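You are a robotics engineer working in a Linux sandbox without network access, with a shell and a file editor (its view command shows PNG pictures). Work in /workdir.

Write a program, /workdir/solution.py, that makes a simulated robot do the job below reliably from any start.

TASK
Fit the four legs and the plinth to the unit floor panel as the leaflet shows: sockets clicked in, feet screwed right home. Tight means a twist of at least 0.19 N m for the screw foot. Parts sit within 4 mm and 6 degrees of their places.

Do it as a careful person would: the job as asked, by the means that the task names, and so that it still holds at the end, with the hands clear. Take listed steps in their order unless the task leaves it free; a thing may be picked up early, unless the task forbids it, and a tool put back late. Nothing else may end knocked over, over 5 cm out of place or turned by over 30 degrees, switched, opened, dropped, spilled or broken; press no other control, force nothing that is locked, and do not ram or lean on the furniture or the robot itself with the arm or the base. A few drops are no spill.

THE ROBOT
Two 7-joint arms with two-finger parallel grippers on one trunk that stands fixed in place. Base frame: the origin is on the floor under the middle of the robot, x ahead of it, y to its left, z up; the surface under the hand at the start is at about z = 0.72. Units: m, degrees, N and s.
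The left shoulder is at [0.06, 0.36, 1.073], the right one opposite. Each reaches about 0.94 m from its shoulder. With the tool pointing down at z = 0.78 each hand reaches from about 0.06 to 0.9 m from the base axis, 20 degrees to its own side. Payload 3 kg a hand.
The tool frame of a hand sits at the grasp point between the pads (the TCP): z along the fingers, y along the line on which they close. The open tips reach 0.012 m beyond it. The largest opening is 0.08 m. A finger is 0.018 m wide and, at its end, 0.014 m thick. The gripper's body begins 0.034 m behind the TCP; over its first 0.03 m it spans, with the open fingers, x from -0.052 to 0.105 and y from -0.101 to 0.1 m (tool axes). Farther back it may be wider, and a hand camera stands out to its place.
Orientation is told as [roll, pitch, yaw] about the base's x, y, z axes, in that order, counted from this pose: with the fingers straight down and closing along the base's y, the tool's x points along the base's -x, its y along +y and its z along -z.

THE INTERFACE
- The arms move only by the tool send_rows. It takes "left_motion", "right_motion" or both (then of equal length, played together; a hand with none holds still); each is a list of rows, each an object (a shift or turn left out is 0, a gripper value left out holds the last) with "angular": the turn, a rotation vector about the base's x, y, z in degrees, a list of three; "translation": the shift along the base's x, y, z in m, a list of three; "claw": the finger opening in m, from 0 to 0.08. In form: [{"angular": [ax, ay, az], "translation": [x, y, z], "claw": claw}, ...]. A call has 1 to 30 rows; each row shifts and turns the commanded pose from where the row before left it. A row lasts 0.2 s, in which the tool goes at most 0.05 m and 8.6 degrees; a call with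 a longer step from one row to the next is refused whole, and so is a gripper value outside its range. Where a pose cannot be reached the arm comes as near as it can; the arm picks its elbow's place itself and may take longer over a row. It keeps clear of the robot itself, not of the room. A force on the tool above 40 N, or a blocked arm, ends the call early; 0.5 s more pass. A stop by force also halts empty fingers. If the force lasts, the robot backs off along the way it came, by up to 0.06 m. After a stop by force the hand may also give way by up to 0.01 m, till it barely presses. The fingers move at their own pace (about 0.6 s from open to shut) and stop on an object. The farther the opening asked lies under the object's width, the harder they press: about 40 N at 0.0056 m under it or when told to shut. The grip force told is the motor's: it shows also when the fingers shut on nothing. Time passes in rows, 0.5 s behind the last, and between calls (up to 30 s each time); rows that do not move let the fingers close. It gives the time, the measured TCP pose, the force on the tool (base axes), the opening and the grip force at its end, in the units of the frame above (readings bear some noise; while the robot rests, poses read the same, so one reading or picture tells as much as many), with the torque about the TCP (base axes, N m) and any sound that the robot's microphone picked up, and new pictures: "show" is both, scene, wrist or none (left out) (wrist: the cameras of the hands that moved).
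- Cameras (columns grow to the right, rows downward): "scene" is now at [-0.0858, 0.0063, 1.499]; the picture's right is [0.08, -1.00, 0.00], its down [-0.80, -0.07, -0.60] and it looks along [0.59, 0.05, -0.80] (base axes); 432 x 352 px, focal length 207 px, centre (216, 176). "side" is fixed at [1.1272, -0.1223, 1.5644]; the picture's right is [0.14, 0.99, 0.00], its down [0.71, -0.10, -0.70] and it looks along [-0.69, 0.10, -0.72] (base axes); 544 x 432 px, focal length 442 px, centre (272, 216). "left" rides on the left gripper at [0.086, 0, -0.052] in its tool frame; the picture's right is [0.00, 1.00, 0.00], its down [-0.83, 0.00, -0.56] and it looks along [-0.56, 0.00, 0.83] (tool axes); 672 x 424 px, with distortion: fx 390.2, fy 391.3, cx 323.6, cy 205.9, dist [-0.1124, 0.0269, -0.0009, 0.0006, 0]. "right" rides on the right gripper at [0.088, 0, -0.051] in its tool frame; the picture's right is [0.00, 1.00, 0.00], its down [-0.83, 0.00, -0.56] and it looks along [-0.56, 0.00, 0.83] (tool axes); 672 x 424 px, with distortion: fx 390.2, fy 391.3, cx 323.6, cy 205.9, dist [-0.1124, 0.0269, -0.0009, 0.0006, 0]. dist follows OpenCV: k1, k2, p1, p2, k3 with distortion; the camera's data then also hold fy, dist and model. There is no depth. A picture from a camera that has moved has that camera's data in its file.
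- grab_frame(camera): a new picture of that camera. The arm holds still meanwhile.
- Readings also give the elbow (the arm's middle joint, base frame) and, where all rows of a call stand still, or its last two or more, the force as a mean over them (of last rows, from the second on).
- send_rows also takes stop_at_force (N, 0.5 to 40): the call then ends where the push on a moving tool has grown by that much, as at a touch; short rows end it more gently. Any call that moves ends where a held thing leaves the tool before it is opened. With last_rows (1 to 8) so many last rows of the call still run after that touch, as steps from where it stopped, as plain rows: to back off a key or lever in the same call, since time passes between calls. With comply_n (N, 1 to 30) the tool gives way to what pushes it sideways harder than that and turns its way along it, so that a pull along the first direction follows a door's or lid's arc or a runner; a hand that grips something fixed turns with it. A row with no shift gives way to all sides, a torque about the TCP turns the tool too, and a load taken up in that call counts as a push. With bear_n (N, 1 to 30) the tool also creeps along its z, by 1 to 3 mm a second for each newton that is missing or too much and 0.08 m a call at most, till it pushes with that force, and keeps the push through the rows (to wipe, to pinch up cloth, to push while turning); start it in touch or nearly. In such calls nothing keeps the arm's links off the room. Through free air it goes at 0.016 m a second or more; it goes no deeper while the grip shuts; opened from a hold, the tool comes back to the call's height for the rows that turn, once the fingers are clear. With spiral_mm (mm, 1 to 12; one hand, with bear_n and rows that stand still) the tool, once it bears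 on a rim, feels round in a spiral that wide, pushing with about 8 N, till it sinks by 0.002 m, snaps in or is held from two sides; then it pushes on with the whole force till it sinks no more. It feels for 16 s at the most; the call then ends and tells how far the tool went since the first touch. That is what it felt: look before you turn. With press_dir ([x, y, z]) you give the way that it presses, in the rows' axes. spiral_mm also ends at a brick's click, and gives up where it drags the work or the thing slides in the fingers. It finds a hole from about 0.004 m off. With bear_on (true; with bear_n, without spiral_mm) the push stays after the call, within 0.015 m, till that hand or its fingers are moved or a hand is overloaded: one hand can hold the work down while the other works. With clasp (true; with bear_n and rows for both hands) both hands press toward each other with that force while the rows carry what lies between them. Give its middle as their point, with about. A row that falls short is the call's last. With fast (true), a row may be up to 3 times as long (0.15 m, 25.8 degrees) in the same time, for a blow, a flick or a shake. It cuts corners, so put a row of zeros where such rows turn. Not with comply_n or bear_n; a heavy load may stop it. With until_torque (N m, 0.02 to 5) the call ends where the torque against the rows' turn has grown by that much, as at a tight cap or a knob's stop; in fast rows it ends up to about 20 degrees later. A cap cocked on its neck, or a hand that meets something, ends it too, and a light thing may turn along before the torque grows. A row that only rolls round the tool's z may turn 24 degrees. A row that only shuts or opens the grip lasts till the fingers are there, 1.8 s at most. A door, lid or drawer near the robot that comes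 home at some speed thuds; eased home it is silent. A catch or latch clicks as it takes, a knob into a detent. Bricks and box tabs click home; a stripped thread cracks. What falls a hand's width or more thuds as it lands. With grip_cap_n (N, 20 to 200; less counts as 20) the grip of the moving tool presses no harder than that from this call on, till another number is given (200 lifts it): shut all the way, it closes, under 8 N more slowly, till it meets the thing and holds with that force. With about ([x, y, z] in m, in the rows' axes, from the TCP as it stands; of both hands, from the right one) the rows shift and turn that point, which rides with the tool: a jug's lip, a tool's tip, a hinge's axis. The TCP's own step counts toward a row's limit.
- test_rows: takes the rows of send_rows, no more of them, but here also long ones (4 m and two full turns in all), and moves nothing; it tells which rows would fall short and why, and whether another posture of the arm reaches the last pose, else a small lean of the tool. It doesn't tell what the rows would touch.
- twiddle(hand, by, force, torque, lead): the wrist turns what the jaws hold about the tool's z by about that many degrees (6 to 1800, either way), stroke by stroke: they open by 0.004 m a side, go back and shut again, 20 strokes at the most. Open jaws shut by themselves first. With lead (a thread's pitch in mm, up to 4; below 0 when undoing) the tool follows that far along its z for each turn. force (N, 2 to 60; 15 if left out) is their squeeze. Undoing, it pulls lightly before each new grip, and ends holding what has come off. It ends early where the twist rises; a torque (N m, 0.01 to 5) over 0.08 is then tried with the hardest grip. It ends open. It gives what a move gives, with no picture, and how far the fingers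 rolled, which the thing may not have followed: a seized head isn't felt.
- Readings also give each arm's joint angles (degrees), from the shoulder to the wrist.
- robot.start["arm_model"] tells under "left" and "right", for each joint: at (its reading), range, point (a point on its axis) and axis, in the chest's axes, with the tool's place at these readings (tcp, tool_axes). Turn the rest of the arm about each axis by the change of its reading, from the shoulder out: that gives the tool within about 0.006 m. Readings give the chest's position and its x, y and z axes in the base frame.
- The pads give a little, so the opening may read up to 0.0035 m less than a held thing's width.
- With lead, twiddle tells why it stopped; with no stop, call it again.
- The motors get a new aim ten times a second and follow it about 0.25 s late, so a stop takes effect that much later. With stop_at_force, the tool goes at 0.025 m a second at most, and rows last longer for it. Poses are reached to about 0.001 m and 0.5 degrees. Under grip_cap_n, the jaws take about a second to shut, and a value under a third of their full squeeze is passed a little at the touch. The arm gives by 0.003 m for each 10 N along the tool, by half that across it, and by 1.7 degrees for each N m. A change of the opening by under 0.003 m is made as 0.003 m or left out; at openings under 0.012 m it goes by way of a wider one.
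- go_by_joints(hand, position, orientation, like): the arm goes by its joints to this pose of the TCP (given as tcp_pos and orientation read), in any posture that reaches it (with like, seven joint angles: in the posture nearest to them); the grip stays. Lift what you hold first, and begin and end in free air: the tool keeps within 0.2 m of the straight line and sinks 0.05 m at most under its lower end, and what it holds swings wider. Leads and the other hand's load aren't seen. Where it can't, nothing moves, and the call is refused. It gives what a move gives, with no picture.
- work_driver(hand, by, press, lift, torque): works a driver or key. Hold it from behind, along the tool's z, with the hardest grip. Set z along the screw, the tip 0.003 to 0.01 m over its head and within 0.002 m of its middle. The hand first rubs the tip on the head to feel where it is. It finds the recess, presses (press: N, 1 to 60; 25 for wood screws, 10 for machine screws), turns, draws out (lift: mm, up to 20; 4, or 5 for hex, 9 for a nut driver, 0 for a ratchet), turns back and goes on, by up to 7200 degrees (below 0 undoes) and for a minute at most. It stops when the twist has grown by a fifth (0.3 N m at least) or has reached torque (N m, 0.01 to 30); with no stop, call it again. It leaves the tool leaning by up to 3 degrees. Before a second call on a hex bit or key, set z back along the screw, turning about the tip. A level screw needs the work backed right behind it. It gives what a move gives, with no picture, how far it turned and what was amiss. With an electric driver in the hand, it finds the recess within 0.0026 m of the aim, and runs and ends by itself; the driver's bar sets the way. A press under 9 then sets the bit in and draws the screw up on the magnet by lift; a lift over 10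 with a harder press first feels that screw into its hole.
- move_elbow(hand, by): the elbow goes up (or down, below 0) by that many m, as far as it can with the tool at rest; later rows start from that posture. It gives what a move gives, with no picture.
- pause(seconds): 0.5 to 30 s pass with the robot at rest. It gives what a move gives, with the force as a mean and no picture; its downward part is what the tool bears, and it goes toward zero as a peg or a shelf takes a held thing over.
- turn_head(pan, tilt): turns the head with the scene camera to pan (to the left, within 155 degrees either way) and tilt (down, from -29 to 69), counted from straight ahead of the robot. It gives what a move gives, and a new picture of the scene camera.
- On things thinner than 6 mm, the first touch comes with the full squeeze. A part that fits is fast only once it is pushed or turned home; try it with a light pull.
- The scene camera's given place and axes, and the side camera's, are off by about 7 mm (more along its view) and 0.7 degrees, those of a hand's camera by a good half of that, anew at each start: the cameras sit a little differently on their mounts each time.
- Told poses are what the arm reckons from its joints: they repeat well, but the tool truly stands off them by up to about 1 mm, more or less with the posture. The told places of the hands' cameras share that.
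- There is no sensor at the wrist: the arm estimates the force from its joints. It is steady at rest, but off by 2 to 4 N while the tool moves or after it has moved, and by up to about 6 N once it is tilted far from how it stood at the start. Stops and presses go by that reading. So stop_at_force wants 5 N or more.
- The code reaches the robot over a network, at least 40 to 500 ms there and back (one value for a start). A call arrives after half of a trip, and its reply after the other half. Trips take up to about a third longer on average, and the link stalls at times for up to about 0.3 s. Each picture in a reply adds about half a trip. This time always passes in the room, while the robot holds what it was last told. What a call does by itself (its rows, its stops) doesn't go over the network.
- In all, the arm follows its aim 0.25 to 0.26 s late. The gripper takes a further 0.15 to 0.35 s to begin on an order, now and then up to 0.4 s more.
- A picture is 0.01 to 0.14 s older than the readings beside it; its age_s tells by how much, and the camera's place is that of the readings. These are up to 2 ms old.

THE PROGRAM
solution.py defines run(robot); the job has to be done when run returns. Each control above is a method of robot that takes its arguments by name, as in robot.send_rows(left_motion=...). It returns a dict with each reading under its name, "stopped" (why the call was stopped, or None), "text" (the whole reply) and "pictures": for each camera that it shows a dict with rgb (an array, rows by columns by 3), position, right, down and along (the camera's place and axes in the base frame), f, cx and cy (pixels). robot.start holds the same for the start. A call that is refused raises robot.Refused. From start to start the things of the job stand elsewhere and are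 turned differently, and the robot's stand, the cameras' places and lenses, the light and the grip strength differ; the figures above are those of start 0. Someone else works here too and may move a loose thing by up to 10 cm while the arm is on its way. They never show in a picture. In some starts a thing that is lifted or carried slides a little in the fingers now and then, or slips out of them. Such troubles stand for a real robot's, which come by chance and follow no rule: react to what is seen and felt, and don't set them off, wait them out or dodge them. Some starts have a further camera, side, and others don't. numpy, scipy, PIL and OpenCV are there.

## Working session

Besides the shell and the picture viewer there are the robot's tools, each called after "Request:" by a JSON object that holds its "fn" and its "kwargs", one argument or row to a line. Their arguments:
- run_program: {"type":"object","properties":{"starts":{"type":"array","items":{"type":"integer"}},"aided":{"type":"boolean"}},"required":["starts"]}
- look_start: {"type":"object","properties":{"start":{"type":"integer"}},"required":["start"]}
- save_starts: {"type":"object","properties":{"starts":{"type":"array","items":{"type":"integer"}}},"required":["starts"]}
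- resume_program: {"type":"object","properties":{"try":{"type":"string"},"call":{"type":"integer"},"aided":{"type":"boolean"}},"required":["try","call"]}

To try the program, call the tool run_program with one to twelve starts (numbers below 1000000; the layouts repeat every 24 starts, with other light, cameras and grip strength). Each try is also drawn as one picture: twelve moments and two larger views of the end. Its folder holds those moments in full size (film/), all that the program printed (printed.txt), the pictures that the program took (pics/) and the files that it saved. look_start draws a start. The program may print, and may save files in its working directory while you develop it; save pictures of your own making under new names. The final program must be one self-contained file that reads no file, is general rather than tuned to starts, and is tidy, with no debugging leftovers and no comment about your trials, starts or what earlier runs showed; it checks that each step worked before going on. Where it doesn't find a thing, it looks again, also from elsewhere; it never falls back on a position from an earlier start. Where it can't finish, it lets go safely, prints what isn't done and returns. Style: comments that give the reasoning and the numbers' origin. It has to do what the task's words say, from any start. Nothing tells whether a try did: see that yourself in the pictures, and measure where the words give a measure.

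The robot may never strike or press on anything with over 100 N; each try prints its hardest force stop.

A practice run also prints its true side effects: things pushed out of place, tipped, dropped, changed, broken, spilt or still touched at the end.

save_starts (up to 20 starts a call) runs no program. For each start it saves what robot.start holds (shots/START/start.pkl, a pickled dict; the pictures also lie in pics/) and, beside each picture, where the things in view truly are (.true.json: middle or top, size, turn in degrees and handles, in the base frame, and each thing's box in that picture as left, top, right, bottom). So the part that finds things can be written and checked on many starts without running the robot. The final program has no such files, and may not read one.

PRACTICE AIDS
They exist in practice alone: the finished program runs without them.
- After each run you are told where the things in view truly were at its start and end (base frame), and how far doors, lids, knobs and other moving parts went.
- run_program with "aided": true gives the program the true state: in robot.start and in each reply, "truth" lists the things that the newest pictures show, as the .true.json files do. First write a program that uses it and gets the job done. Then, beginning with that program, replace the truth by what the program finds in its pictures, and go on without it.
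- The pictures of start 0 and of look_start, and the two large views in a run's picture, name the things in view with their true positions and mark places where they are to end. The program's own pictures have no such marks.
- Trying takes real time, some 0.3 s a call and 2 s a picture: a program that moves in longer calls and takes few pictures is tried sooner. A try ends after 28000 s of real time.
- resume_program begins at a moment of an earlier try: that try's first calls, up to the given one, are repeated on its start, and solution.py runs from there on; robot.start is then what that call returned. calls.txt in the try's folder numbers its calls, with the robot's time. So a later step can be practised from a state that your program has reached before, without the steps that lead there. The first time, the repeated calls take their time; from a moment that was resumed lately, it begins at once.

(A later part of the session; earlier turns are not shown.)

View /workdir/tmp/a.png

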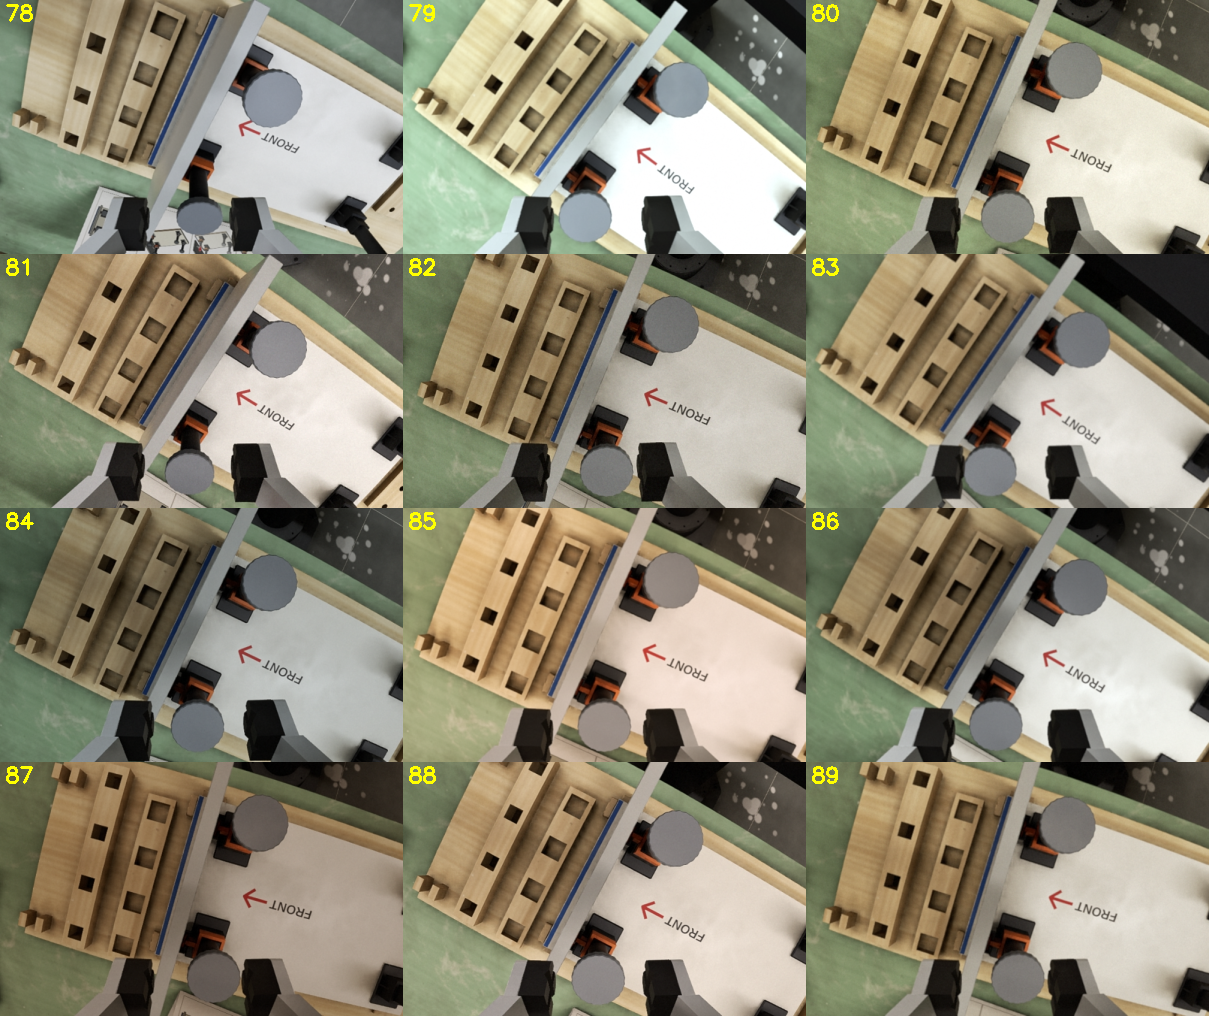

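Request:
{"fn": "run_program", "kwargs": {
  "starts": [90,91,92,93,94,95,96,97,98,99,100,101]
}}

```text
start 90: the program ran to its end; ended at 1311 s after 638 calls; force stops 0; side effects: none; picture: runs/030_start90/film.png
truly, at the start (base frame, m): leg tube middle [0.483, -0.148, 0.791], turned -90.0 degrees; leg tube middle [0.419, -0.138, 0.791], turned 20.0 degrees; leg tube middle [0.633, -0.148, 0.791], turned -90.0 degrees; leg tube middle [0.708, -0.148, 0.791], turned -90.0 degrees; plinth clip middle [0.709, 0.577, 0.745], turned 83.0 degrees; plinth clip middle [0.72, 0.419, 0.745], turned 61.0 degrees; plinth board middle [0.588, -0.301, 0.804], turned -90.0 degrees; leg socket middle [0.478, 0.527, 0.757], turned -90.0 degrees; screw foot middle [0.458, -0.225, 0.762], turned -90.0 degrees; leg socket middle [0.478, 0.432, 0.757], turned -90.0 degrees; screw foot middle [0.54, -0.225, 0.762], turned -90.0 degrees; leg socket middle [0.599, 0.587, 0.748], turned -126.0 degrees; screw foot middle [0.622, -0.225, 0.762], turned -90.0 degrees; leg socket middle [0.588, 0.432, 0.757], turned -90.0 degrees; screw foot middle [0.704, -0.225, 0.762], turned -90.0 degrees; unit floor panel middle [0.573, 0.137, 0.744], turned -90.0 degrees
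truly, at the end (base frame, m): leg tube middle [0.492, 0.322, 0.814], turned -89.0 degrees; leg tube middle [0.656, 0.322, 0.814], turned 91.0 degrees; leg tube middle [0.491, -0.018, 0.814], turned -90.0 degrees; leg tube middle [0.656, -0.018, 0.814], turned -90.0 degrees; plinth clip middle [0.656, -0.028, 0.793], turned -89.0 degrees; plinth clip middle [0.492, -0.028, 0.793], turned -89.0 degrees; plinth board middle [0.573, -0.063, 0.822], turned -90.0 degrees; leg socket middle [0.491, -0.018, 0.763], turned -90.0 degrees; screw foot middle [0.656, 0.322, 0.867], turned -44.0 degrees; leg socket middle [0.656, 0.322, 0.762], turned -90.0 degrees; screw foot middle [0.492, 0.322, 0.867], turned -100.0 degrees; leg socket middle [0.492, 0.322, 0.762], turned -90.0 degrees; screw foot middle [0.656, -0.018, 0.867], turned -54.0 degrees; leg socket middle [0.655, -0.018, 0.763], turned -90.0 degrees; screw foot middle [0.491, -0.018, 0.867], turned -48.0 degrees
truly, parts that move: vice handle turns from 0 (shut) to 5040 (open) degrees: 1440 at the start, 1440 to 1440 on the way, 1440 at the end
All parts are fitted.

start 91: the program ran to its end; ended at 1125 s after 628 calls; force stops 0; side effects: none; picture: runs/030_start91/film.png
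truly, at the start (base frame, m): leg tube middle [0.471, -0.231, 0.791], turned 175.0 degrees; leg tube middle [0.608, -0.248, 0.791], turned -90.0 degrees; leg tube middle [0.683, -0.248, 0.791], turned -90.0 degrees; leg tube middle [0.758, -0.248, 0.791], turned -90.0 degrees; plinth clip middle [0.736, 0.486, 0.745], turned 129.0 degrees; plinth clip middle [0.748, 0.352, 0.745], turned -92.0 degrees; plinth board middle [0.638, -0.401, 0.804], turned -90.0 degrees; leg socket middle [0.528, 0.427, 0.757], turned -90.0 degrees; screw foot middle [0.461, -0.331, 0.76], turned 60.0 degrees; leg socket middle [0.528, 0.332, 0.757], turned -90.0 degrees; screw foot middle [0.59, -0.325, 0.762], turned -90.0 degrees; leg socket middle [0.638, 0.427, 0.757], turned -90.0 degrees; screw foot middle [0.672, -0.325, 0.762], turned -90.0 degrees; leg socket middle [0.638, 0.332, 0.757], turned -90.0 degrees; screw foot middle [0.754, -0.325, 0.762], turned -90.0 degrees; unit floor panel middle [0.623, 0.037, 0.744], turned -90.0 degrees
truly, at the end (base frame, m): leg tube middle [0.705, 0.222, 0.814], turned -91.0 degrees; leg tube middle [0.541, -0.119, 0.814], turned -90.0 degrees; leg tube middle [0.705, -0.118, 0.814], turned -90.0 degrees; leg tube middle [0.541, 0.222, 0.814], turned -90.0 degrees; plinth clip middle [0.541, -0.129, 0.793], turned -90.0 degrees; plinth clip middle [0.705, -0.127, 0.793], turned -90.0 degrees; plinth board middle [0.622, -0.164, 0.822], turned -89.0 degrees; leg socket middle [0.705, 0.222, 0.763], turned -90.0 degrees; screw foot middle [0.706, 0.222, 0.867], turned 126.0 degrees; leg socket middle [0.541, 0.222, 0.762], turned -90.0 degrees; screw foot middle [0.705, -0.118, 0.867], turned -64.0 degrees; leg socket middle [0.705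, -0.118, 0.762], turned -90.0 degrees; screw foot middle [0.541, 0.222, 0.867], turned -43.0 degrees; leg socket middle [0.541, -0.118, 0.763], turned -90.0 degrees; screw foot middle [0.541, -0.119, 0.867], turned -81.0 degrees
truly, parts that move: vice handle turns from 0 (shut) to 5040 (open) degrees: 1440 at the start, 1440 to 1440 on the way, 1440 at the end
All parts are fitted.

start 92: the program ran to its end; ended at 1138 s after 624 calls; force stops 0; side effects: none; picture: runs/030_start92/film.png
truly, at the start (base frame, m): leg tube middle [0.488, -0.181, 0.791], turned 114.0 degrees; leg tube middle [0.608, -0.198, 0.791], turned -90.0 degrees; leg tube middle [0.878, -0.18, 0.734], turned 180.0 degrees; leg tube middle [0.758, -0.198, 0.791], turned -90.0 degrees; plinth clip middle [0.762, 0.512, 0.745], turned -45.0 degrees; plinth clip middle [0.798, 0.339, 0.745], turned -83.0 degrees; plinth board middle [0.638, -0.352, 0.804], turned -90.0 degrees; leg socket middle [0.528, 0.477, 0.757], turned -90.0 degrees; screw foot middle [0.46, -0.253, 0.76], turned 63.0 degrees; leg socket middle [0.528, 0.382, 0.757], turned -90.0 degrees; screw foot middle [0.59, -0.275, 0.762], turned -90.0 degrees; leg socket middle [0.638, 0.477, 0.757], turned -90.0 degrees; screw foot middle [0.672, -0.237, 0.76], turned 169.0 degrees; leg socket middle [0.638, 0.382, 0.757], turned -90.0 degrees; screw foot middle [0.754, -0.275, 0.762], turned -90.0 degrees; unit floor panel middle [0.623, 0.087, 0.744], turned -90.0 degrees
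truly, at the end (base frame, m): leg tube middle [0.705, 0.272, 0.814], turned 92.0 degrees; leg tube middle [0.705, -0.068, 0.814], turned -89.0 degrees; leg tube middle [0.541, -0.068, 0.814], turned 1.0 degrees; leg tube middle [0.541, 0.272, 0.814], turned -89.0 degrees; plinth clip middle [0.541, -0.077, 0.793], turned -91.0 degrees; plinth clip middle [0.705, -0.077, 0.793], turned -90.0 degrees; plinth board middle [0.624, -0.112, 0.822], turned -90.0 degrees; leg socket middle [0.541, 0.272, 0.762], turned -90.0 degrees; screw foot middle [0.705, 0.272, 0.867], turned 63.0 degrees; leg socket middle [0.705, 0.272, 0.762], turned -90.0 degrees; screw foot middle [0.541, -0.068, 0.867], turned -73.0 degrees; leg socket middle [0.541, -0.068, 0.763], turned -90.0 degrees; screw foot middle [0.541, 0.272, 0.867], turned -56.0 degrees; leg socket middle [0.705, -0.068, 0.763], turned -90.0 degrees; screw foot middle [0.705, -0.068, 0.867], turned -66.0 degrees
truly, parts that move: vice handle turns from 0 (shut) to 5040 (open) degrees: 1440 at the start, 1440 to 1440 on the way, 1440 at the end
All parts are fitted.

start 93: the program ran to its end; ended at 1165 s after 646 calls; force stops 0; side effects: none; picture: runs/030_start93/film.png
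truly, at the start (base frame, m): leg tube middle [0.533, -0.198, 0.791], turned -90.0 degrees; leg tube middle [0.608, -0.198, 0.791], turned -90.0 degrees; leg tube middle [0.683, -0.198, 0.791], turned -90.0 degrees; leg tube middle [0.466, -0.198, 0.791], turned -141.0 degrees; plinth clip middle [0.789, 0.491, 0.745], turned 18.0 degrees; plinth clip middle [0.761, 0.374, 0.745], turned -34.0 degrees; plinth board middle [0.638, -0.351, 0.804], turned -90.0 degrees; leg socket middle [0.571, 0.546, 0.748], turned -131.0 degrees; screw foot middle [0.508, -0.275, 0.762], turned -90.0 degrees; leg socket middle [0.528, 0.382, 0.757], turned -90.0 degrees; screw foot middle [0.59, -0.275, 0.762], turned -90.0 degrees; leg socket middle [0.695, 0.535, 0.749], turned -1.0 degrees; screw foot middle [0.672, -0.275, 0.762], turned -90.0 degrees; leg socket middle [0.638, 0.382, 0.757], turned -90.0 degrees; screw foot middle [0.754, -0.275, 0.762], turned -90.0 degrees; unit floor panel middle [0.623, 0.087, 0.744], turned -90.0 degrees
truly, at the end (base frame, m): leg tube middle [0.541, 0.272, 0.814], turned -92.0 degrees; leg tube middle [0.541, -0.067, 0.814], turned -90.0 degrees; leg tube middle [0.704, -0.068, 0.814], turned -89.0 degrees; leg tube middle [0.705, 0.272, 0.814], turned -90.0 degrees; plinth clip middle [0.541, -0.076, 0.793], turned -90.0 degrees; plinth clip middle [0.705, -0.077, 0.793], turned -90.0 degrees; plinth board middle [0.623, -0.111, 0.822], turned -91.0 degrees; leg socket middle [0.541, 0.272, 0.763], turned 90.0 degrees; screw foot middle [0.705, 0.272, 0.867], turned -38.0 degrees; leg socket middle [0.541, -0.068, 0.763], turned -90.0 degrees; screw foot middle [0.541, -0.067, 0.867], turned -57.0 degrees; leg socket middle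 [0.705, 0.272, 0.762], turned -90.0 degrees; screw foot middle [0.704, -0.068, 0.867], turned -88.0 degrees; leg socket middle [0.705, -0.068, 0.762], turned -90.0 degrees; screw foot middle [0.541, 0.272, 0.867], turned 8.0 degrees
truly, parts that move: vice handle turns from 0 (shut) to 5040 (open) degrees: 1440 at the start, 1440 to 1440 on the way, 1440 at the end
All parts are fitted.

start 94: the program ran to its end; ended at 1232 s after 631 calls; force stops 0; side effects: none; picture: runs/030_start94/film.png
truly, at the start (base frame, m): leg tube middle [0.483, -0.198, 0.791], turned -90.0 degrees; leg tube middle [0.436, -0.196, 0.791], turned 93.0 degrees; leg tube middle [0.633, -0.198, 0.791], turned -90.0 degrees; leg tube middle [0.708, -0.198, 0.791], turned -90.0 degrees; plinth clip middle [0.759, 0.475, 0.742], turned 141.0 degrees; plinth clip middle [0.731, 0.394, 0.745], turned 79.0 degrees; plinth board middle [0.588, -0.352, 0.804], turned -90.0 degrees; leg socket middle [0.455, 0.546, 0.748], turned 162.0 degrees; screw foot middle [0.458, -0.275, 0.762], turned -90.0 degrees; leg socket middle [0.478, 0.382, 0.757], turned -90.0 degrees; screw foot middle [0.563, -0.194, 0.76], turned 165.0 degrees; leg socket middle [0.61, 0.563, 0.74], turned 83.0 degrees; screw foot middle [0.622, -0.275, 0.762], turned -90.0 degrees; leg socket middle [0.588, 0.382, 0.757], turned -90.0 degrees; screw foot middle [0.779, -0.267, 0.738], turned 26.0 degrees; unit floor panel middle [0.573, 0.087, 0.744], turned -90.0 degrees
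truly, at the end (base frame, m): leg tube middle [0.491, 0.272, 0.814], turned -89.0 degrees; leg tube middle [0.655, 0.272, 0.814], turned 90.0 degrees; leg tube middle [0.491, -0.069, 0.814], turned -90.0 degrees; leg tube middle [0.656, -0.069, 0.814], turned -90.0 degrees; plinth clip middle [0.49, -0.079, 0.793], turned -90.0 degrees; plinth clip middle [0.655, -0.078, 0.793], turned -91.0 degrees; plinth board middle [0.572, -0.114, 0.822], turned -90.0 degrees; leg socket middle [0.491, 0.272, 0.762], turned 90.0 degrees; screw foot middle [0.491, 0.272, 0.867], turned 29.0 degrees; leg socket middle [0.655, 0.272, 0.763], turned -90.0 degrees; screw foot middle [0.655, 0.272, 0.867], turned -101.0 degrees; leg socket middle [0.655, -0.068, 0.763], turned -90.0 degrees; screw foot middle [0.656, -0.069, 0.867], turned -63.0 degrees; leg socket middle [0.491, -0.068, 0.763], turned -90.0 degrees; screw foot middle [0.49, -0.069, 0.867], turned 125.0 degrees
truly, parts that move: vice handle turns from 0 (shut) to 5040 (open) degrees: 1440 at the start, 1440 to 1440 on the way, 1440 at the end
Trying again: the foot is not where it was.
All parts are fitted.

start 95: the program ran to its end; ended at 1316 s after 636 calls; force stops 0; side effects: none; picture: runs/030_start95/film.png
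truly, at the start (base frame, m): leg tube middle [0.483, -0.098, 0.791], turned -90.0 degrees; leg tube middle [0.558, -0.098, 0.791], turned -90.0 degrees; leg tube middle [0.633, -0.098, 0.791], turned -90.0 degrees; leg tube middle [0.708, -0.098, 0.791], turned -90.0 degrees; plinth clip middle [0.753, 0.626, 0.742], turned -162.0 degrees; plinth clip middle [0.715, 0.476, 0.745], turned 37.0 degrees; plinth board middle [0.588, -0.252, 0.804], turned -90.0 degrees; leg socket middle [0.43, 0.669, 0.745], turned 86.0 degrees; screw foot middle [0.412, -0.153, 0.76], turned -105.0 degrees; leg socket middle [0.478, 0.482, 0.757], turned -90.0 degrees; screw foot middle [0.54, -0.175, 0.762], turned -90.0 degrees; leg socket middle [0.588, 0.577, 0.757], turned -90.0 degrees; screw foot middle [0.622, -0.175, 0.762], turned -90.0 degrees; leg socket middle [0.588, 0.482, 0.757], turned -90.0 degrees; screw foot middle [0.704, -0.175, 0.762], turned -90.0 degrees; unit floor panel middle [0.573, 0.187, 0.744], turned -90.0 degrees
truly, at the end (base frame, m): leg tube middle [0.491, 0.372, 0.814], turned -89.0 degrees; leg tube middle [0.655, 0.372, 0.814], turned -89.0 degrees; leg tube middle [0.655, 0.032, 0.814], turned -89.0 degrees; leg tube middle [0.491, 0.032, 0.814], turned -90.0 degrees; plinth clip middle [0.654, 0.022, 0.793], turned -90.0 degrees; plinth clip middle [0.49, 0.022, 0.793], turned -91.0 degrees; plinth board middle [0.573, -0.014, 0.822], turned -90.0 degrees; leg socket middle [0.491, 0.372, 0.762], turned -90.0 degrees; screw foot middle [0.655, 0.372, 0.867], turned 32.0 degrees; leg socket middle [0.491, 0.032, 0.762], turned -90.0 degrees; screw foot middle [0.491, 0.372, 0.867], turned -66.0 degrees; leg socket middle [0.655,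 0.372, 0.762], turned -90.0 degrees; screw foot middle [0.655, 0.032, 0.867], turned -74.0 degrees; leg socket middle [0.655, 0.032, 0.762], turned -90.0 degrees; screw foot middle [0.491, 0.032, 0.867], turned -56.0 degrees
truly, parts that move: vice handle turns from 0 (shut) to 5040 (open) degrees: 1440 at the start, 1440 to 1440 on the way, 1440 at the end
Trying again: the clip is not where it was.
All parts are fitted.

start 96: the program ran to its end; ended at 1450 s after 772 calls; force stops 0; side effects: none; picture: runs/030_start96/film.png
truly, at the start (base frame, m): leg tube middle [0.341, -0.226, 0.791], turned 156.0 degrees; leg tube middle [0.458, -0.248, 0.791], turned -90.0 degrees; leg tube middle [0.533, -0.248, 0.791], turned -90.0 degrees; leg tube middle [0.608, -0.248, 0.791], turned -90.0 degrees; plinth clip middle [0.633, 0.425, 0.745], turned 141.0 degrees; plinth clip middle [0.632, 0.303, 0.745], turned -172.0 degrees; plinth board middle [0.488, -0.402, 0.804], turned -90.0 degrees; leg socket middle [0.327, 0.504, 0.749], turned 123.0 degrees; screw foot middle [0.358, -0.325, 0.762], turned -90.0 degrees; leg socket middle [0.378, 0.332, 0.757], turned -90.0 degrees; screw foot middle [0.44, -0.325, 0.762], turned -90.0 degrees; leg socket middle [0.488, 0.427, 0.757], turned -90.0 degrees; screw foot middle [0.522, -0.325, 0.762], turned -90.0 degrees; leg socket middle [0.488, 0.332, 0.757], turned -90.0 degrees; screw foot middle [0.665, -0.314, 0.738], turned 0.0 degrees; unit floor panel middle [0.473, 0.037, 0.744], turned -90.0 degrees
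truly, at the end (base frame, m): leg tube middle [0.555, 0.222, 0.814], turned -179.0 degrees; leg tube middle [0.392, -0.118, 0.814], turned -89.0 degrees; leg tube middle [0.556, -0.118, 0.814], turned -90.0 degrees; leg tube middle [0.391, 0.222, 0.814], turned -91.0 degrees; plinth clip middle [0.556, -0.127, 0.793], turned -90.0 degrees; plinth clip middle [0.392, -0.128, 0.793], turned -89.0 degrees; plinth board middle [0.473, -0.162, 0.822], turned -90.0 degrees; leg socket middle [0.391, 0.222, 0.762], turned 90.0 degrees; screw foot middle [0.555, 0.222, 0.867], turned -44.0 degrees; leg socket middle [0.555, 0.222, 0.762], turned -90.0 degrees; screw foot middle [0.556, -0.118, 0.867], turned -82.0 degrees; leg socket middle [0.392, -0.118, 0.763], turned -90.0 degrees; screw foot middle [0.391, 0.222, 0.867], turned -48.0 degrees; leg socket middle [0.556, -0.118, 0.763], turned -90.0 degrees; screw foot middle [0.392, -0.118, 0.867], turned 166.0 degrees
truly, parts that move: vice handle turns from 0 (shut) to 5040 (open) degrees: 1440 at the start, 1440 to 1440 on the way, 1440 at the end
Trying again: the socket does not seem to be in its place.
Trying again: the clip sits askew in the hand.
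Trying again: the foot does not seem to be in its place.
All parts are fitted.

start 97: the program ran to its end; ended at 1338 s after 742 calls; force stops 0; side effects: none; picture: runs/030_start97/film.png
truly, at the start (base frame, m): leg tube middle [0.583, -0.098, 0.791], turned -90.0 degrees; leg tube middle [0.658, -0.098, 0.791], turned -90.0 degrees; leg tube middle [0.733, -0.098, 0.791], turned -90.0 degrees; leg tube middle [0.528, -0.098, 0.791], turned -58.0 degrees; plinth clip middle [0.829, 0.638, 0.744], turned -167.0 degrees; plinth clip middle [0.839, 0.449, 0.745], turned -91.0 degrees; plinth board middle [0.688, -0.252, 0.804], turned -90.0 degrees; leg socket middle [0.549, 0.637, 0.748], turned -127.0 degrees; screw foot middle [0.511, -0.195, 0.76], turned -176.0 degrees; leg socket middle [0.578, 0.482, 0.757], turned -90.0 degrees; screw foot middle [0.64, -0.175, 0.762], turned -90.0 degrees; leg socket middle [0.688, 0.577, 0.757], turned -90.0 degrees; screw foot middle [0.722, -0.175, 0.762], turned -90.0 degrees; leg socket middle [0.688, 0.482, 0.757], turned -90.0 degrees; screw foot middle [0.804, -0.175, 0.762], turned -90.0 degrees; unit floor panel middle [0.673, 0.187, 0.744], turned -90.0 degrees
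truly, at the end (base frame, m): leg tube middle [0.755, 0.372, 0.814], turned -91.0 degrees; leg tube middle [0.755, 0.032, 0.814], turned -91.0 degrees; leg tube middle [0.591, 0.032, 0.814], turned -90.0 degrees; leg tube middle [0.591, 0.372, 0.814], turned -1.0 degrees; plinth clip middle [0.591, 0.023, 0.793], turned -91.0 degrees; plinth clip middle [0.755, 0.023, 0.793], turned -91.0 degrees; plinth board middle [0.673, -0.012, 0.822], turned -90.0 degrees; leg socket middle [0.591, 0.372, 0.762], turned -90.0 degrees; screw foot middle [0.755, 0.372, 0.867], turned -126.0 degrees; leg socket middle [0.755, 0.372, 0.762], turned -90.0 degrees; screw foot middle [0.591, 0.372, 0.867], turned -36.0 degrees; leg socket middle [0.591, 0.032, 0.763], turned -90.0 degrees; screw foot middle [0.755, 0.032, 0.867], turned -32.0 degrees; leg socket middle [0.755, 0.032, 0.763], turned -90.0 degrees; screw foot middle [0.591, 0.032, 0.867], turned -61.0 degrees
truly, parts that move: vice handle turns from 0 (shut) to 5040 (open) degrees: 1440 at the start, 1440 to 1440 on the way, 1440 at the end
Trying again: the socket slipped in the left hand.
Trying again: the clip slipped in the left hand.
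Trying again: the clip slipped in the left hand.
All parts are fitted.

start 98: the program ran to its end; ended at 1375 s after 665 calls; force stops 0; side effects: none; picture: runs/030_start98/film.png
truly, at the start (base frame, m): leg tube middle [0.492, -0.172, 0.791], turned 79.0 degrees; leg tube middle [0.608, -0.198, 0.791], turned -90.0 degrees; leg tube middle [0.683, -0.198, 0.791], turned -90.0 degrees; leg tube middle [0.871, -0.159, 0.734], turned 2.0 degrees; plinth clip middle [0.808, 0.482, 0.742], turned 153.0 degrees; plinth clip middle [0.773, 0.364, 0.745], turned -67.0 degrees; plinth board middle [0.638, -0.352, 0.804], turned -90.0 degrees; leg socket middle [0.528, 0.477, 0.757], turned -90.0 degrees; screw foot middle [0.508, -0.275, 0.762], turned -90.0 degrees; leg socket middle [0.528, 0.382, 0.757], turned -90.0 degrees; screw foot middle [0.59, -0.275, 0.762], turned -90.0 degrees; leg socket middle [0.638, 0.477, 0.757], turned -90.0 degrees; screw foot middle [0.672, -0.275, 0.762], turned -90.0 degrees; leg socket middle [0.638, 0.382, 0.757], turned -90.0 degrees; screw foot middle [0.763, -0.226, 0.758], turned 146.0 degrees; unit floor panel middle [0.623, 0.087, 0.744], turned -90.0 degrees
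truly, at the end (base frame, m): leg tube middle [0.705, 0.271, 0.814], turned 89.0 degrees; leg tube middle [0.541, 0.272, 0.814], turned -88.0 degrees; leg tube middle [0.705, -0.068, 0.814], turned -89.0 degrees; leg tube middle [0.541, -0.068, 0.814], turned 90.0 degrees; plinth clip middle [0.541, -0.077, 0.793], turned -90.0 degrees; plinth clip middle [0.705, -0.077, 0.793], turned -89.0 degrees; plinth board middle [0.623, -0.112, 0.822], turned -90.0 degrees; leg socket middle [0.541, 0.272, 0.762], turned -90.0 degrees; screw foot middle [0.705, 0.271, 0.867], turned -32.0 degrees; leg socket middle [0.705, 0.272, 0.762], turned -90.0 degrees; screw foot middle [0.705, -0.068, 0.867], turned -74.0 degrees; leg socket middle [0.705, -0.068, 0.763], turned -90.0 degrees; screw foot middle [0.541, -0.068, 0.867], turned -64.0 degrees; leg socket middle [0.541, -0.068, 0.762], turned -90.0 degrees; screw foot middle [0.541, 0.272, 0.867], turned 137.0 degrees
truly, parts that move: vice handle turns from 0 (shut) to 5040 (open) degrees: 1440 at the start, 1440 to 1440 on the way, 1440 at the end
All parts are fitted.

start 99: the program ran to its end; ended at 1170 s after 574 calls; force stops 0; side effects: none; picture: runs/030_start99/film.png
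truly, at the start (base frame, m): leg tube middle [0.316, -0.234, 0.791], turned 178.0 degrees; leg tube middle [0.458, -0.248, 0.791], turned -90.0 degrees; leg tube middle [0.533, -0.248, 0.791], turned -90.0 degrees; leg tube middle [0.608, -0.248, 0.791], turned -90.0 degrees; plinth clip middle [0.619, 0.5, 0.74], turned -23.0 degrees; plinth clip middle [0.649, 0.371, 0.745], turned 32.0 degrees; plinth board middle [0.488, -0.402, 0.804], turned -90.0 degrees; leg socket middle [0.328, 0.493, 0.748], turned 152.0 degrees; screw foot middle [0.315, -0.291, 0.76], turned -90.0 degrees; leg socket middle [0.378, 0.332, 0.757], turned -90.0 degrees; screw foot middle [0.44, -0.325, 0.762], turned -90.0 degrees; leg socket middle [0.499, 0.509, 0.74], turned -92.0 degrees; screw foot middle [0.522, -0.325, 0.762], turned -90.0 degrees; leg socket middle [0.488, 0.332, 0.757], turned -90.0 degrees; screw foot middle [0.604, -0.325, 0.762], turned -90.0 degrees; unit floor panel middle [0.473, 0.037, 0.744], turned -90.0 degrees
truly, at the end (base frame, m): leg tube middle [0.555, 0.222, 0.814], turned -91.0 degrees; leg tube middle [0.391, -0.118, 0.814], turned -89.0 degrees; leg tube middle [0.391, 0.222, 0.814], turned -91.0 degrees; leg tube middle [0.555, -0.118, 0.814], turned -89.0 degrees; plinth clip middle [0.391, -0.128, 0.793], turned -91.0 degrees; plinth clip middle [0.555, -0.127, 0.793], turned -91.0 degrees; plinth board middle [0.473, -0.162, 0.822], turned -90.0 degrees; leg socket middle [0.391, 0.222, 0.762], turned 90.0 degrees; screw foot middle [0.555, 0.222, 0.867], turned -103.0 degrees; leg socket middle [0.555, 0.222, 0.762], turned -90.0 degrees; screw foot middle [0.391, -0.118, 0.867], turned -53.0 degrees; leg socket middle [0.555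, -0.118, 0.762], turned 90.0 degrees; screw foot middle [0.555, -0.118, 0.867], turned -78.0 degrees; leg socket middle [0.391, -0.118, 0.763], turned -90.0 degrees; screw foot middle [0.391, 0.222, 0.867], turned -4.0 degrees
truly, parts that move: vice handle turns from 0 (shut) to 5040 (open) degrees: 1440 at the start, 1440 to 1440 on the way, 1440 at the end
All parts are fitted.

start 100: the program ran to its end; ended at 1200 s after 597 calls; force stops 0; side effects: none; picture: runs/030_start100/film.png
truly, at the start (base frame, m): leg tube middle [0.461, -0.151, 0.791], turned -114.0 degrees; leg tube middle [0.608, -0.148, 0.791], turned -90.0 degrees; leg tube middle [0.683, -0.148, 0.791], turned -90.0 degrees; leg tube middle [0.758, -0.148, 0.791], turned -90.0 degrees; plinth clip middle [0.746, 0.607, 0.737], turned -173.0 degrees; plinth clip middle [0.785, 0.441, 0.745], turned -101.0 degrees; plinth board middle [0.638, -0.302, 0.804], turned -90.0 degrees; leg socket middle [0.528, 0.527, 0.757], turned -90.0 degrees; screw foot middle [0.508, -0.225, 0.762], turned -90.0 degrees; leg socket middle [0.528, 0.432, 0.757], turned -90.0 degrees; screw foot middle [0.59, -0.225, 0.762], turned -90.0 degrees; leg socket middle [0.638, 0.527, 0.757], turned -90.0 degrees; screw foot middle [0.672, -0.225, 0.762], turned -90.0 degrees; leg socket middle [0.638, 0.432, 0.757], turned -90.0 degrees; screw foot middle [0.906, -0.218, 0.745], turned -109.0 degrees; unit floor panel middle [0.623, 0.137, 0.744], turned -90.0 degrees
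truly, at the end (base frame, m): leg tube middle [0.704, 0.321, 0.814], turned 1.0 degrees; leg tube middle [0.541, 0.321, 0.814], turned -90.0 degrees; leg tube middle [0.705, -0.019, 0.814], turned -89.0 degrees; leg tube middle [0.541, -0.018, 0.814], turned -90.0 degrees; plinth clip middle [0.541, -0.027, 0.793], turned -90.0 degrees; plinth clip middle [0.705, -0.028, 0.793], turned -90.0 degrees; plinth board middle [0.623, -0.062, 0.822], turned -90.0 degrees; leg socket middle [0.541, 0.321, 0.762], turned -90.0 degrees; screw foot middle [0.704, 0.321, 0.867], turned -27.0 degrees; leg socket middle [0.541, -0.019, 0.763], turned -90.0 degrees; screw foot middle [0.541, 0.321, 0.867], turned -27.0 degrees; leg socket middle [0.705, 0.321, 0.763], turned -90.0 degrees; screw foot middle [0.705, -0.019, 0.867], turned -86.0 degrees; leg socket middle [0.705, -0.019, 0.763], turned -90.0 degrees; screw foot middle [0.541, -0.018, 0.867], turned 26.0 degrees
truly, parts that move: vice handle turns from 0 (shut) to 5040 (open) degrees: 1440 at the start, 1440 to 1440 on the way, 1440 at the end
All parts are fitted.

start 101: the program ran to its end; ended at 1323 s after 635 calls; force stops 0; side effects: none; picture: runs/030_start101/film.png
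truly, at the start (base frame, m): leg tube middle [0.482, -0.18, 0.791], turned 97.0 degrees; leg tube middle [0.608, -0.198, 0.791], turned -90.0 degrees; leg tube middle [0.683, -0.198, 0.791], turned -90.0 degrees; leg tube middle [0.758, -0.198, 0.791], turned -90.0 degrees; plinth clip middle [0.76, 0.507, 0.745], turned -135.0 degrees; plinth clip middle [0.763, 0.371, 0.745], turned 176.0 degrees; plinth board middle [0.638, -0.352, 0.804], turned -90.0 degrees; leg socket middle [0.463, 0.514, 0.749], turned -67.0 degrees; screw foot middle [0.485, -0.237, 0.76], turned -1.0 degrees; leg socket middle [0.528, 0.382, 0.757], turned -90.0 degrees; screw foot middle [0.59, -0.275, 0.762], turned -90.0 degrees; leg socket middle [0.606, 0.574, 0.745], turned -104.0 degrees; screw foot middle [0.672, -0.275, 0.762], turned -90.0 degrees; leg socket middle [0.638, 0.382, 0.757], turned -90.0 degrees; screw foot middle [0.754, -0.275, 0.762], turned -90.0 degrees; unit floor panel middle [0.623, 0.087, 0.744], turned -90.0 degrees
truly, at the end (base frame, m): leg tube middle [0.705, 0.271, 0.814], turned 91.0 degrees; leg tube middle [0.54, 0.272, 0.814], turned -90.0 degrees; leg tube middle [0.705, -0.069, 0.814], turned -90.0 degrees; leg tube middle [0.541, -0.068, 0.814], turned -91.0 degrees; plinth clip middle [0.705, -0.078, 0.793], turned -91.0 degrees; plinth clip middle [0.541, -0.078, 0.793], turned -91.0 degrees; plinth board middle [0.623, -0.113, 0.822], turned -90.0 degrees; leg socket middle [0.705, 0.271, 0.762], turned -90.0 degrees; screw foot middle [0.705, 0.271, 0.867], turned -24.0 degrees; leg socket middle [0.541, -0.069, 0.763], turned -90.0 degrees; screw foot middle [0.541, -0.068, 0.867], turned -54.0 degrees; leg socket middle [0.541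, 0.271, 0.762], turned 90.0 degrees; screw foot middle [0.705, -0.069, 0.867], turned -84.0 degrees; leg socket middle [0.705, -0.069, 0.762], turned -90.0 degrees; screw foot middle [0.54, 0.272, 0.867], turned 15.0 degrees
truly, parts that move: vice handle turns from 0 (shut) to 5040 (open) degrees: 1440 at the start, 1440 to 1440 on the way, 1440 at the end
All parts are fitted.
```

```bash
cd /workdir; md5sum solution.py runs/029_start78/solution.py runs/030_start101/solution.py; cat runs/029_start*/printed.txt runs/030_start*/printed.txt | sort | uniq -c | sort -rn; grep -l "Trying again" runs/029_start*/printed.txt runs/030_start*/printed.txt | wc -l
```

```text
08e5625159ba3326b2ed8953b6f4cc7f  solution.py
08e5625159ba3326b2ed8953b6f4cc7f  runs/029_start78/solution.py
08e5625159ba3326b2ed8953b6f4cc7f  runs/030_start101/solution.py
     24 All parts are fitted.
      4 Trying again: the clip slipped in the left hand.
      3 Trying again: the clip is not where it was.
      2 Trying again: the socket slipped in the left hand.
      1 Trying again: the tube sits askew in the hand.
      1 Trying again: the socket sits askew in the hand.
      1 Trying again: the socket is not where it was.
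      1 Trying again: the socket does not seem to be in its place.
      1 Trying again: the foot is not where it was.
      1 Trying again: the foot does not seem to be in its place.
      1 Trying again: the fingers missed the clip.
      1 Trying again: the clip sits askew in the hand.
11
```

View /workdir/runs/030_start96/film.png

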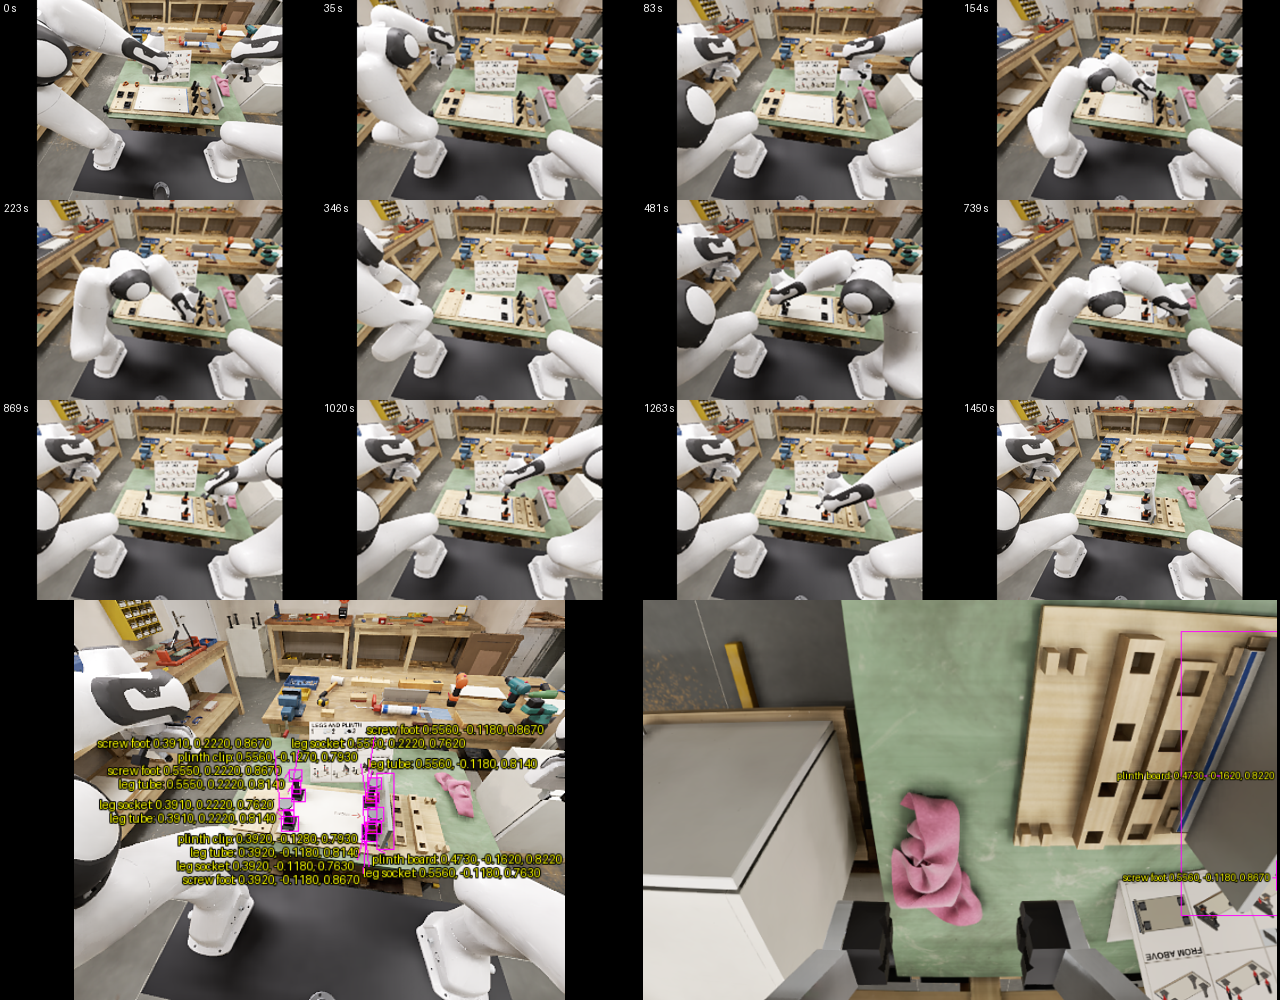

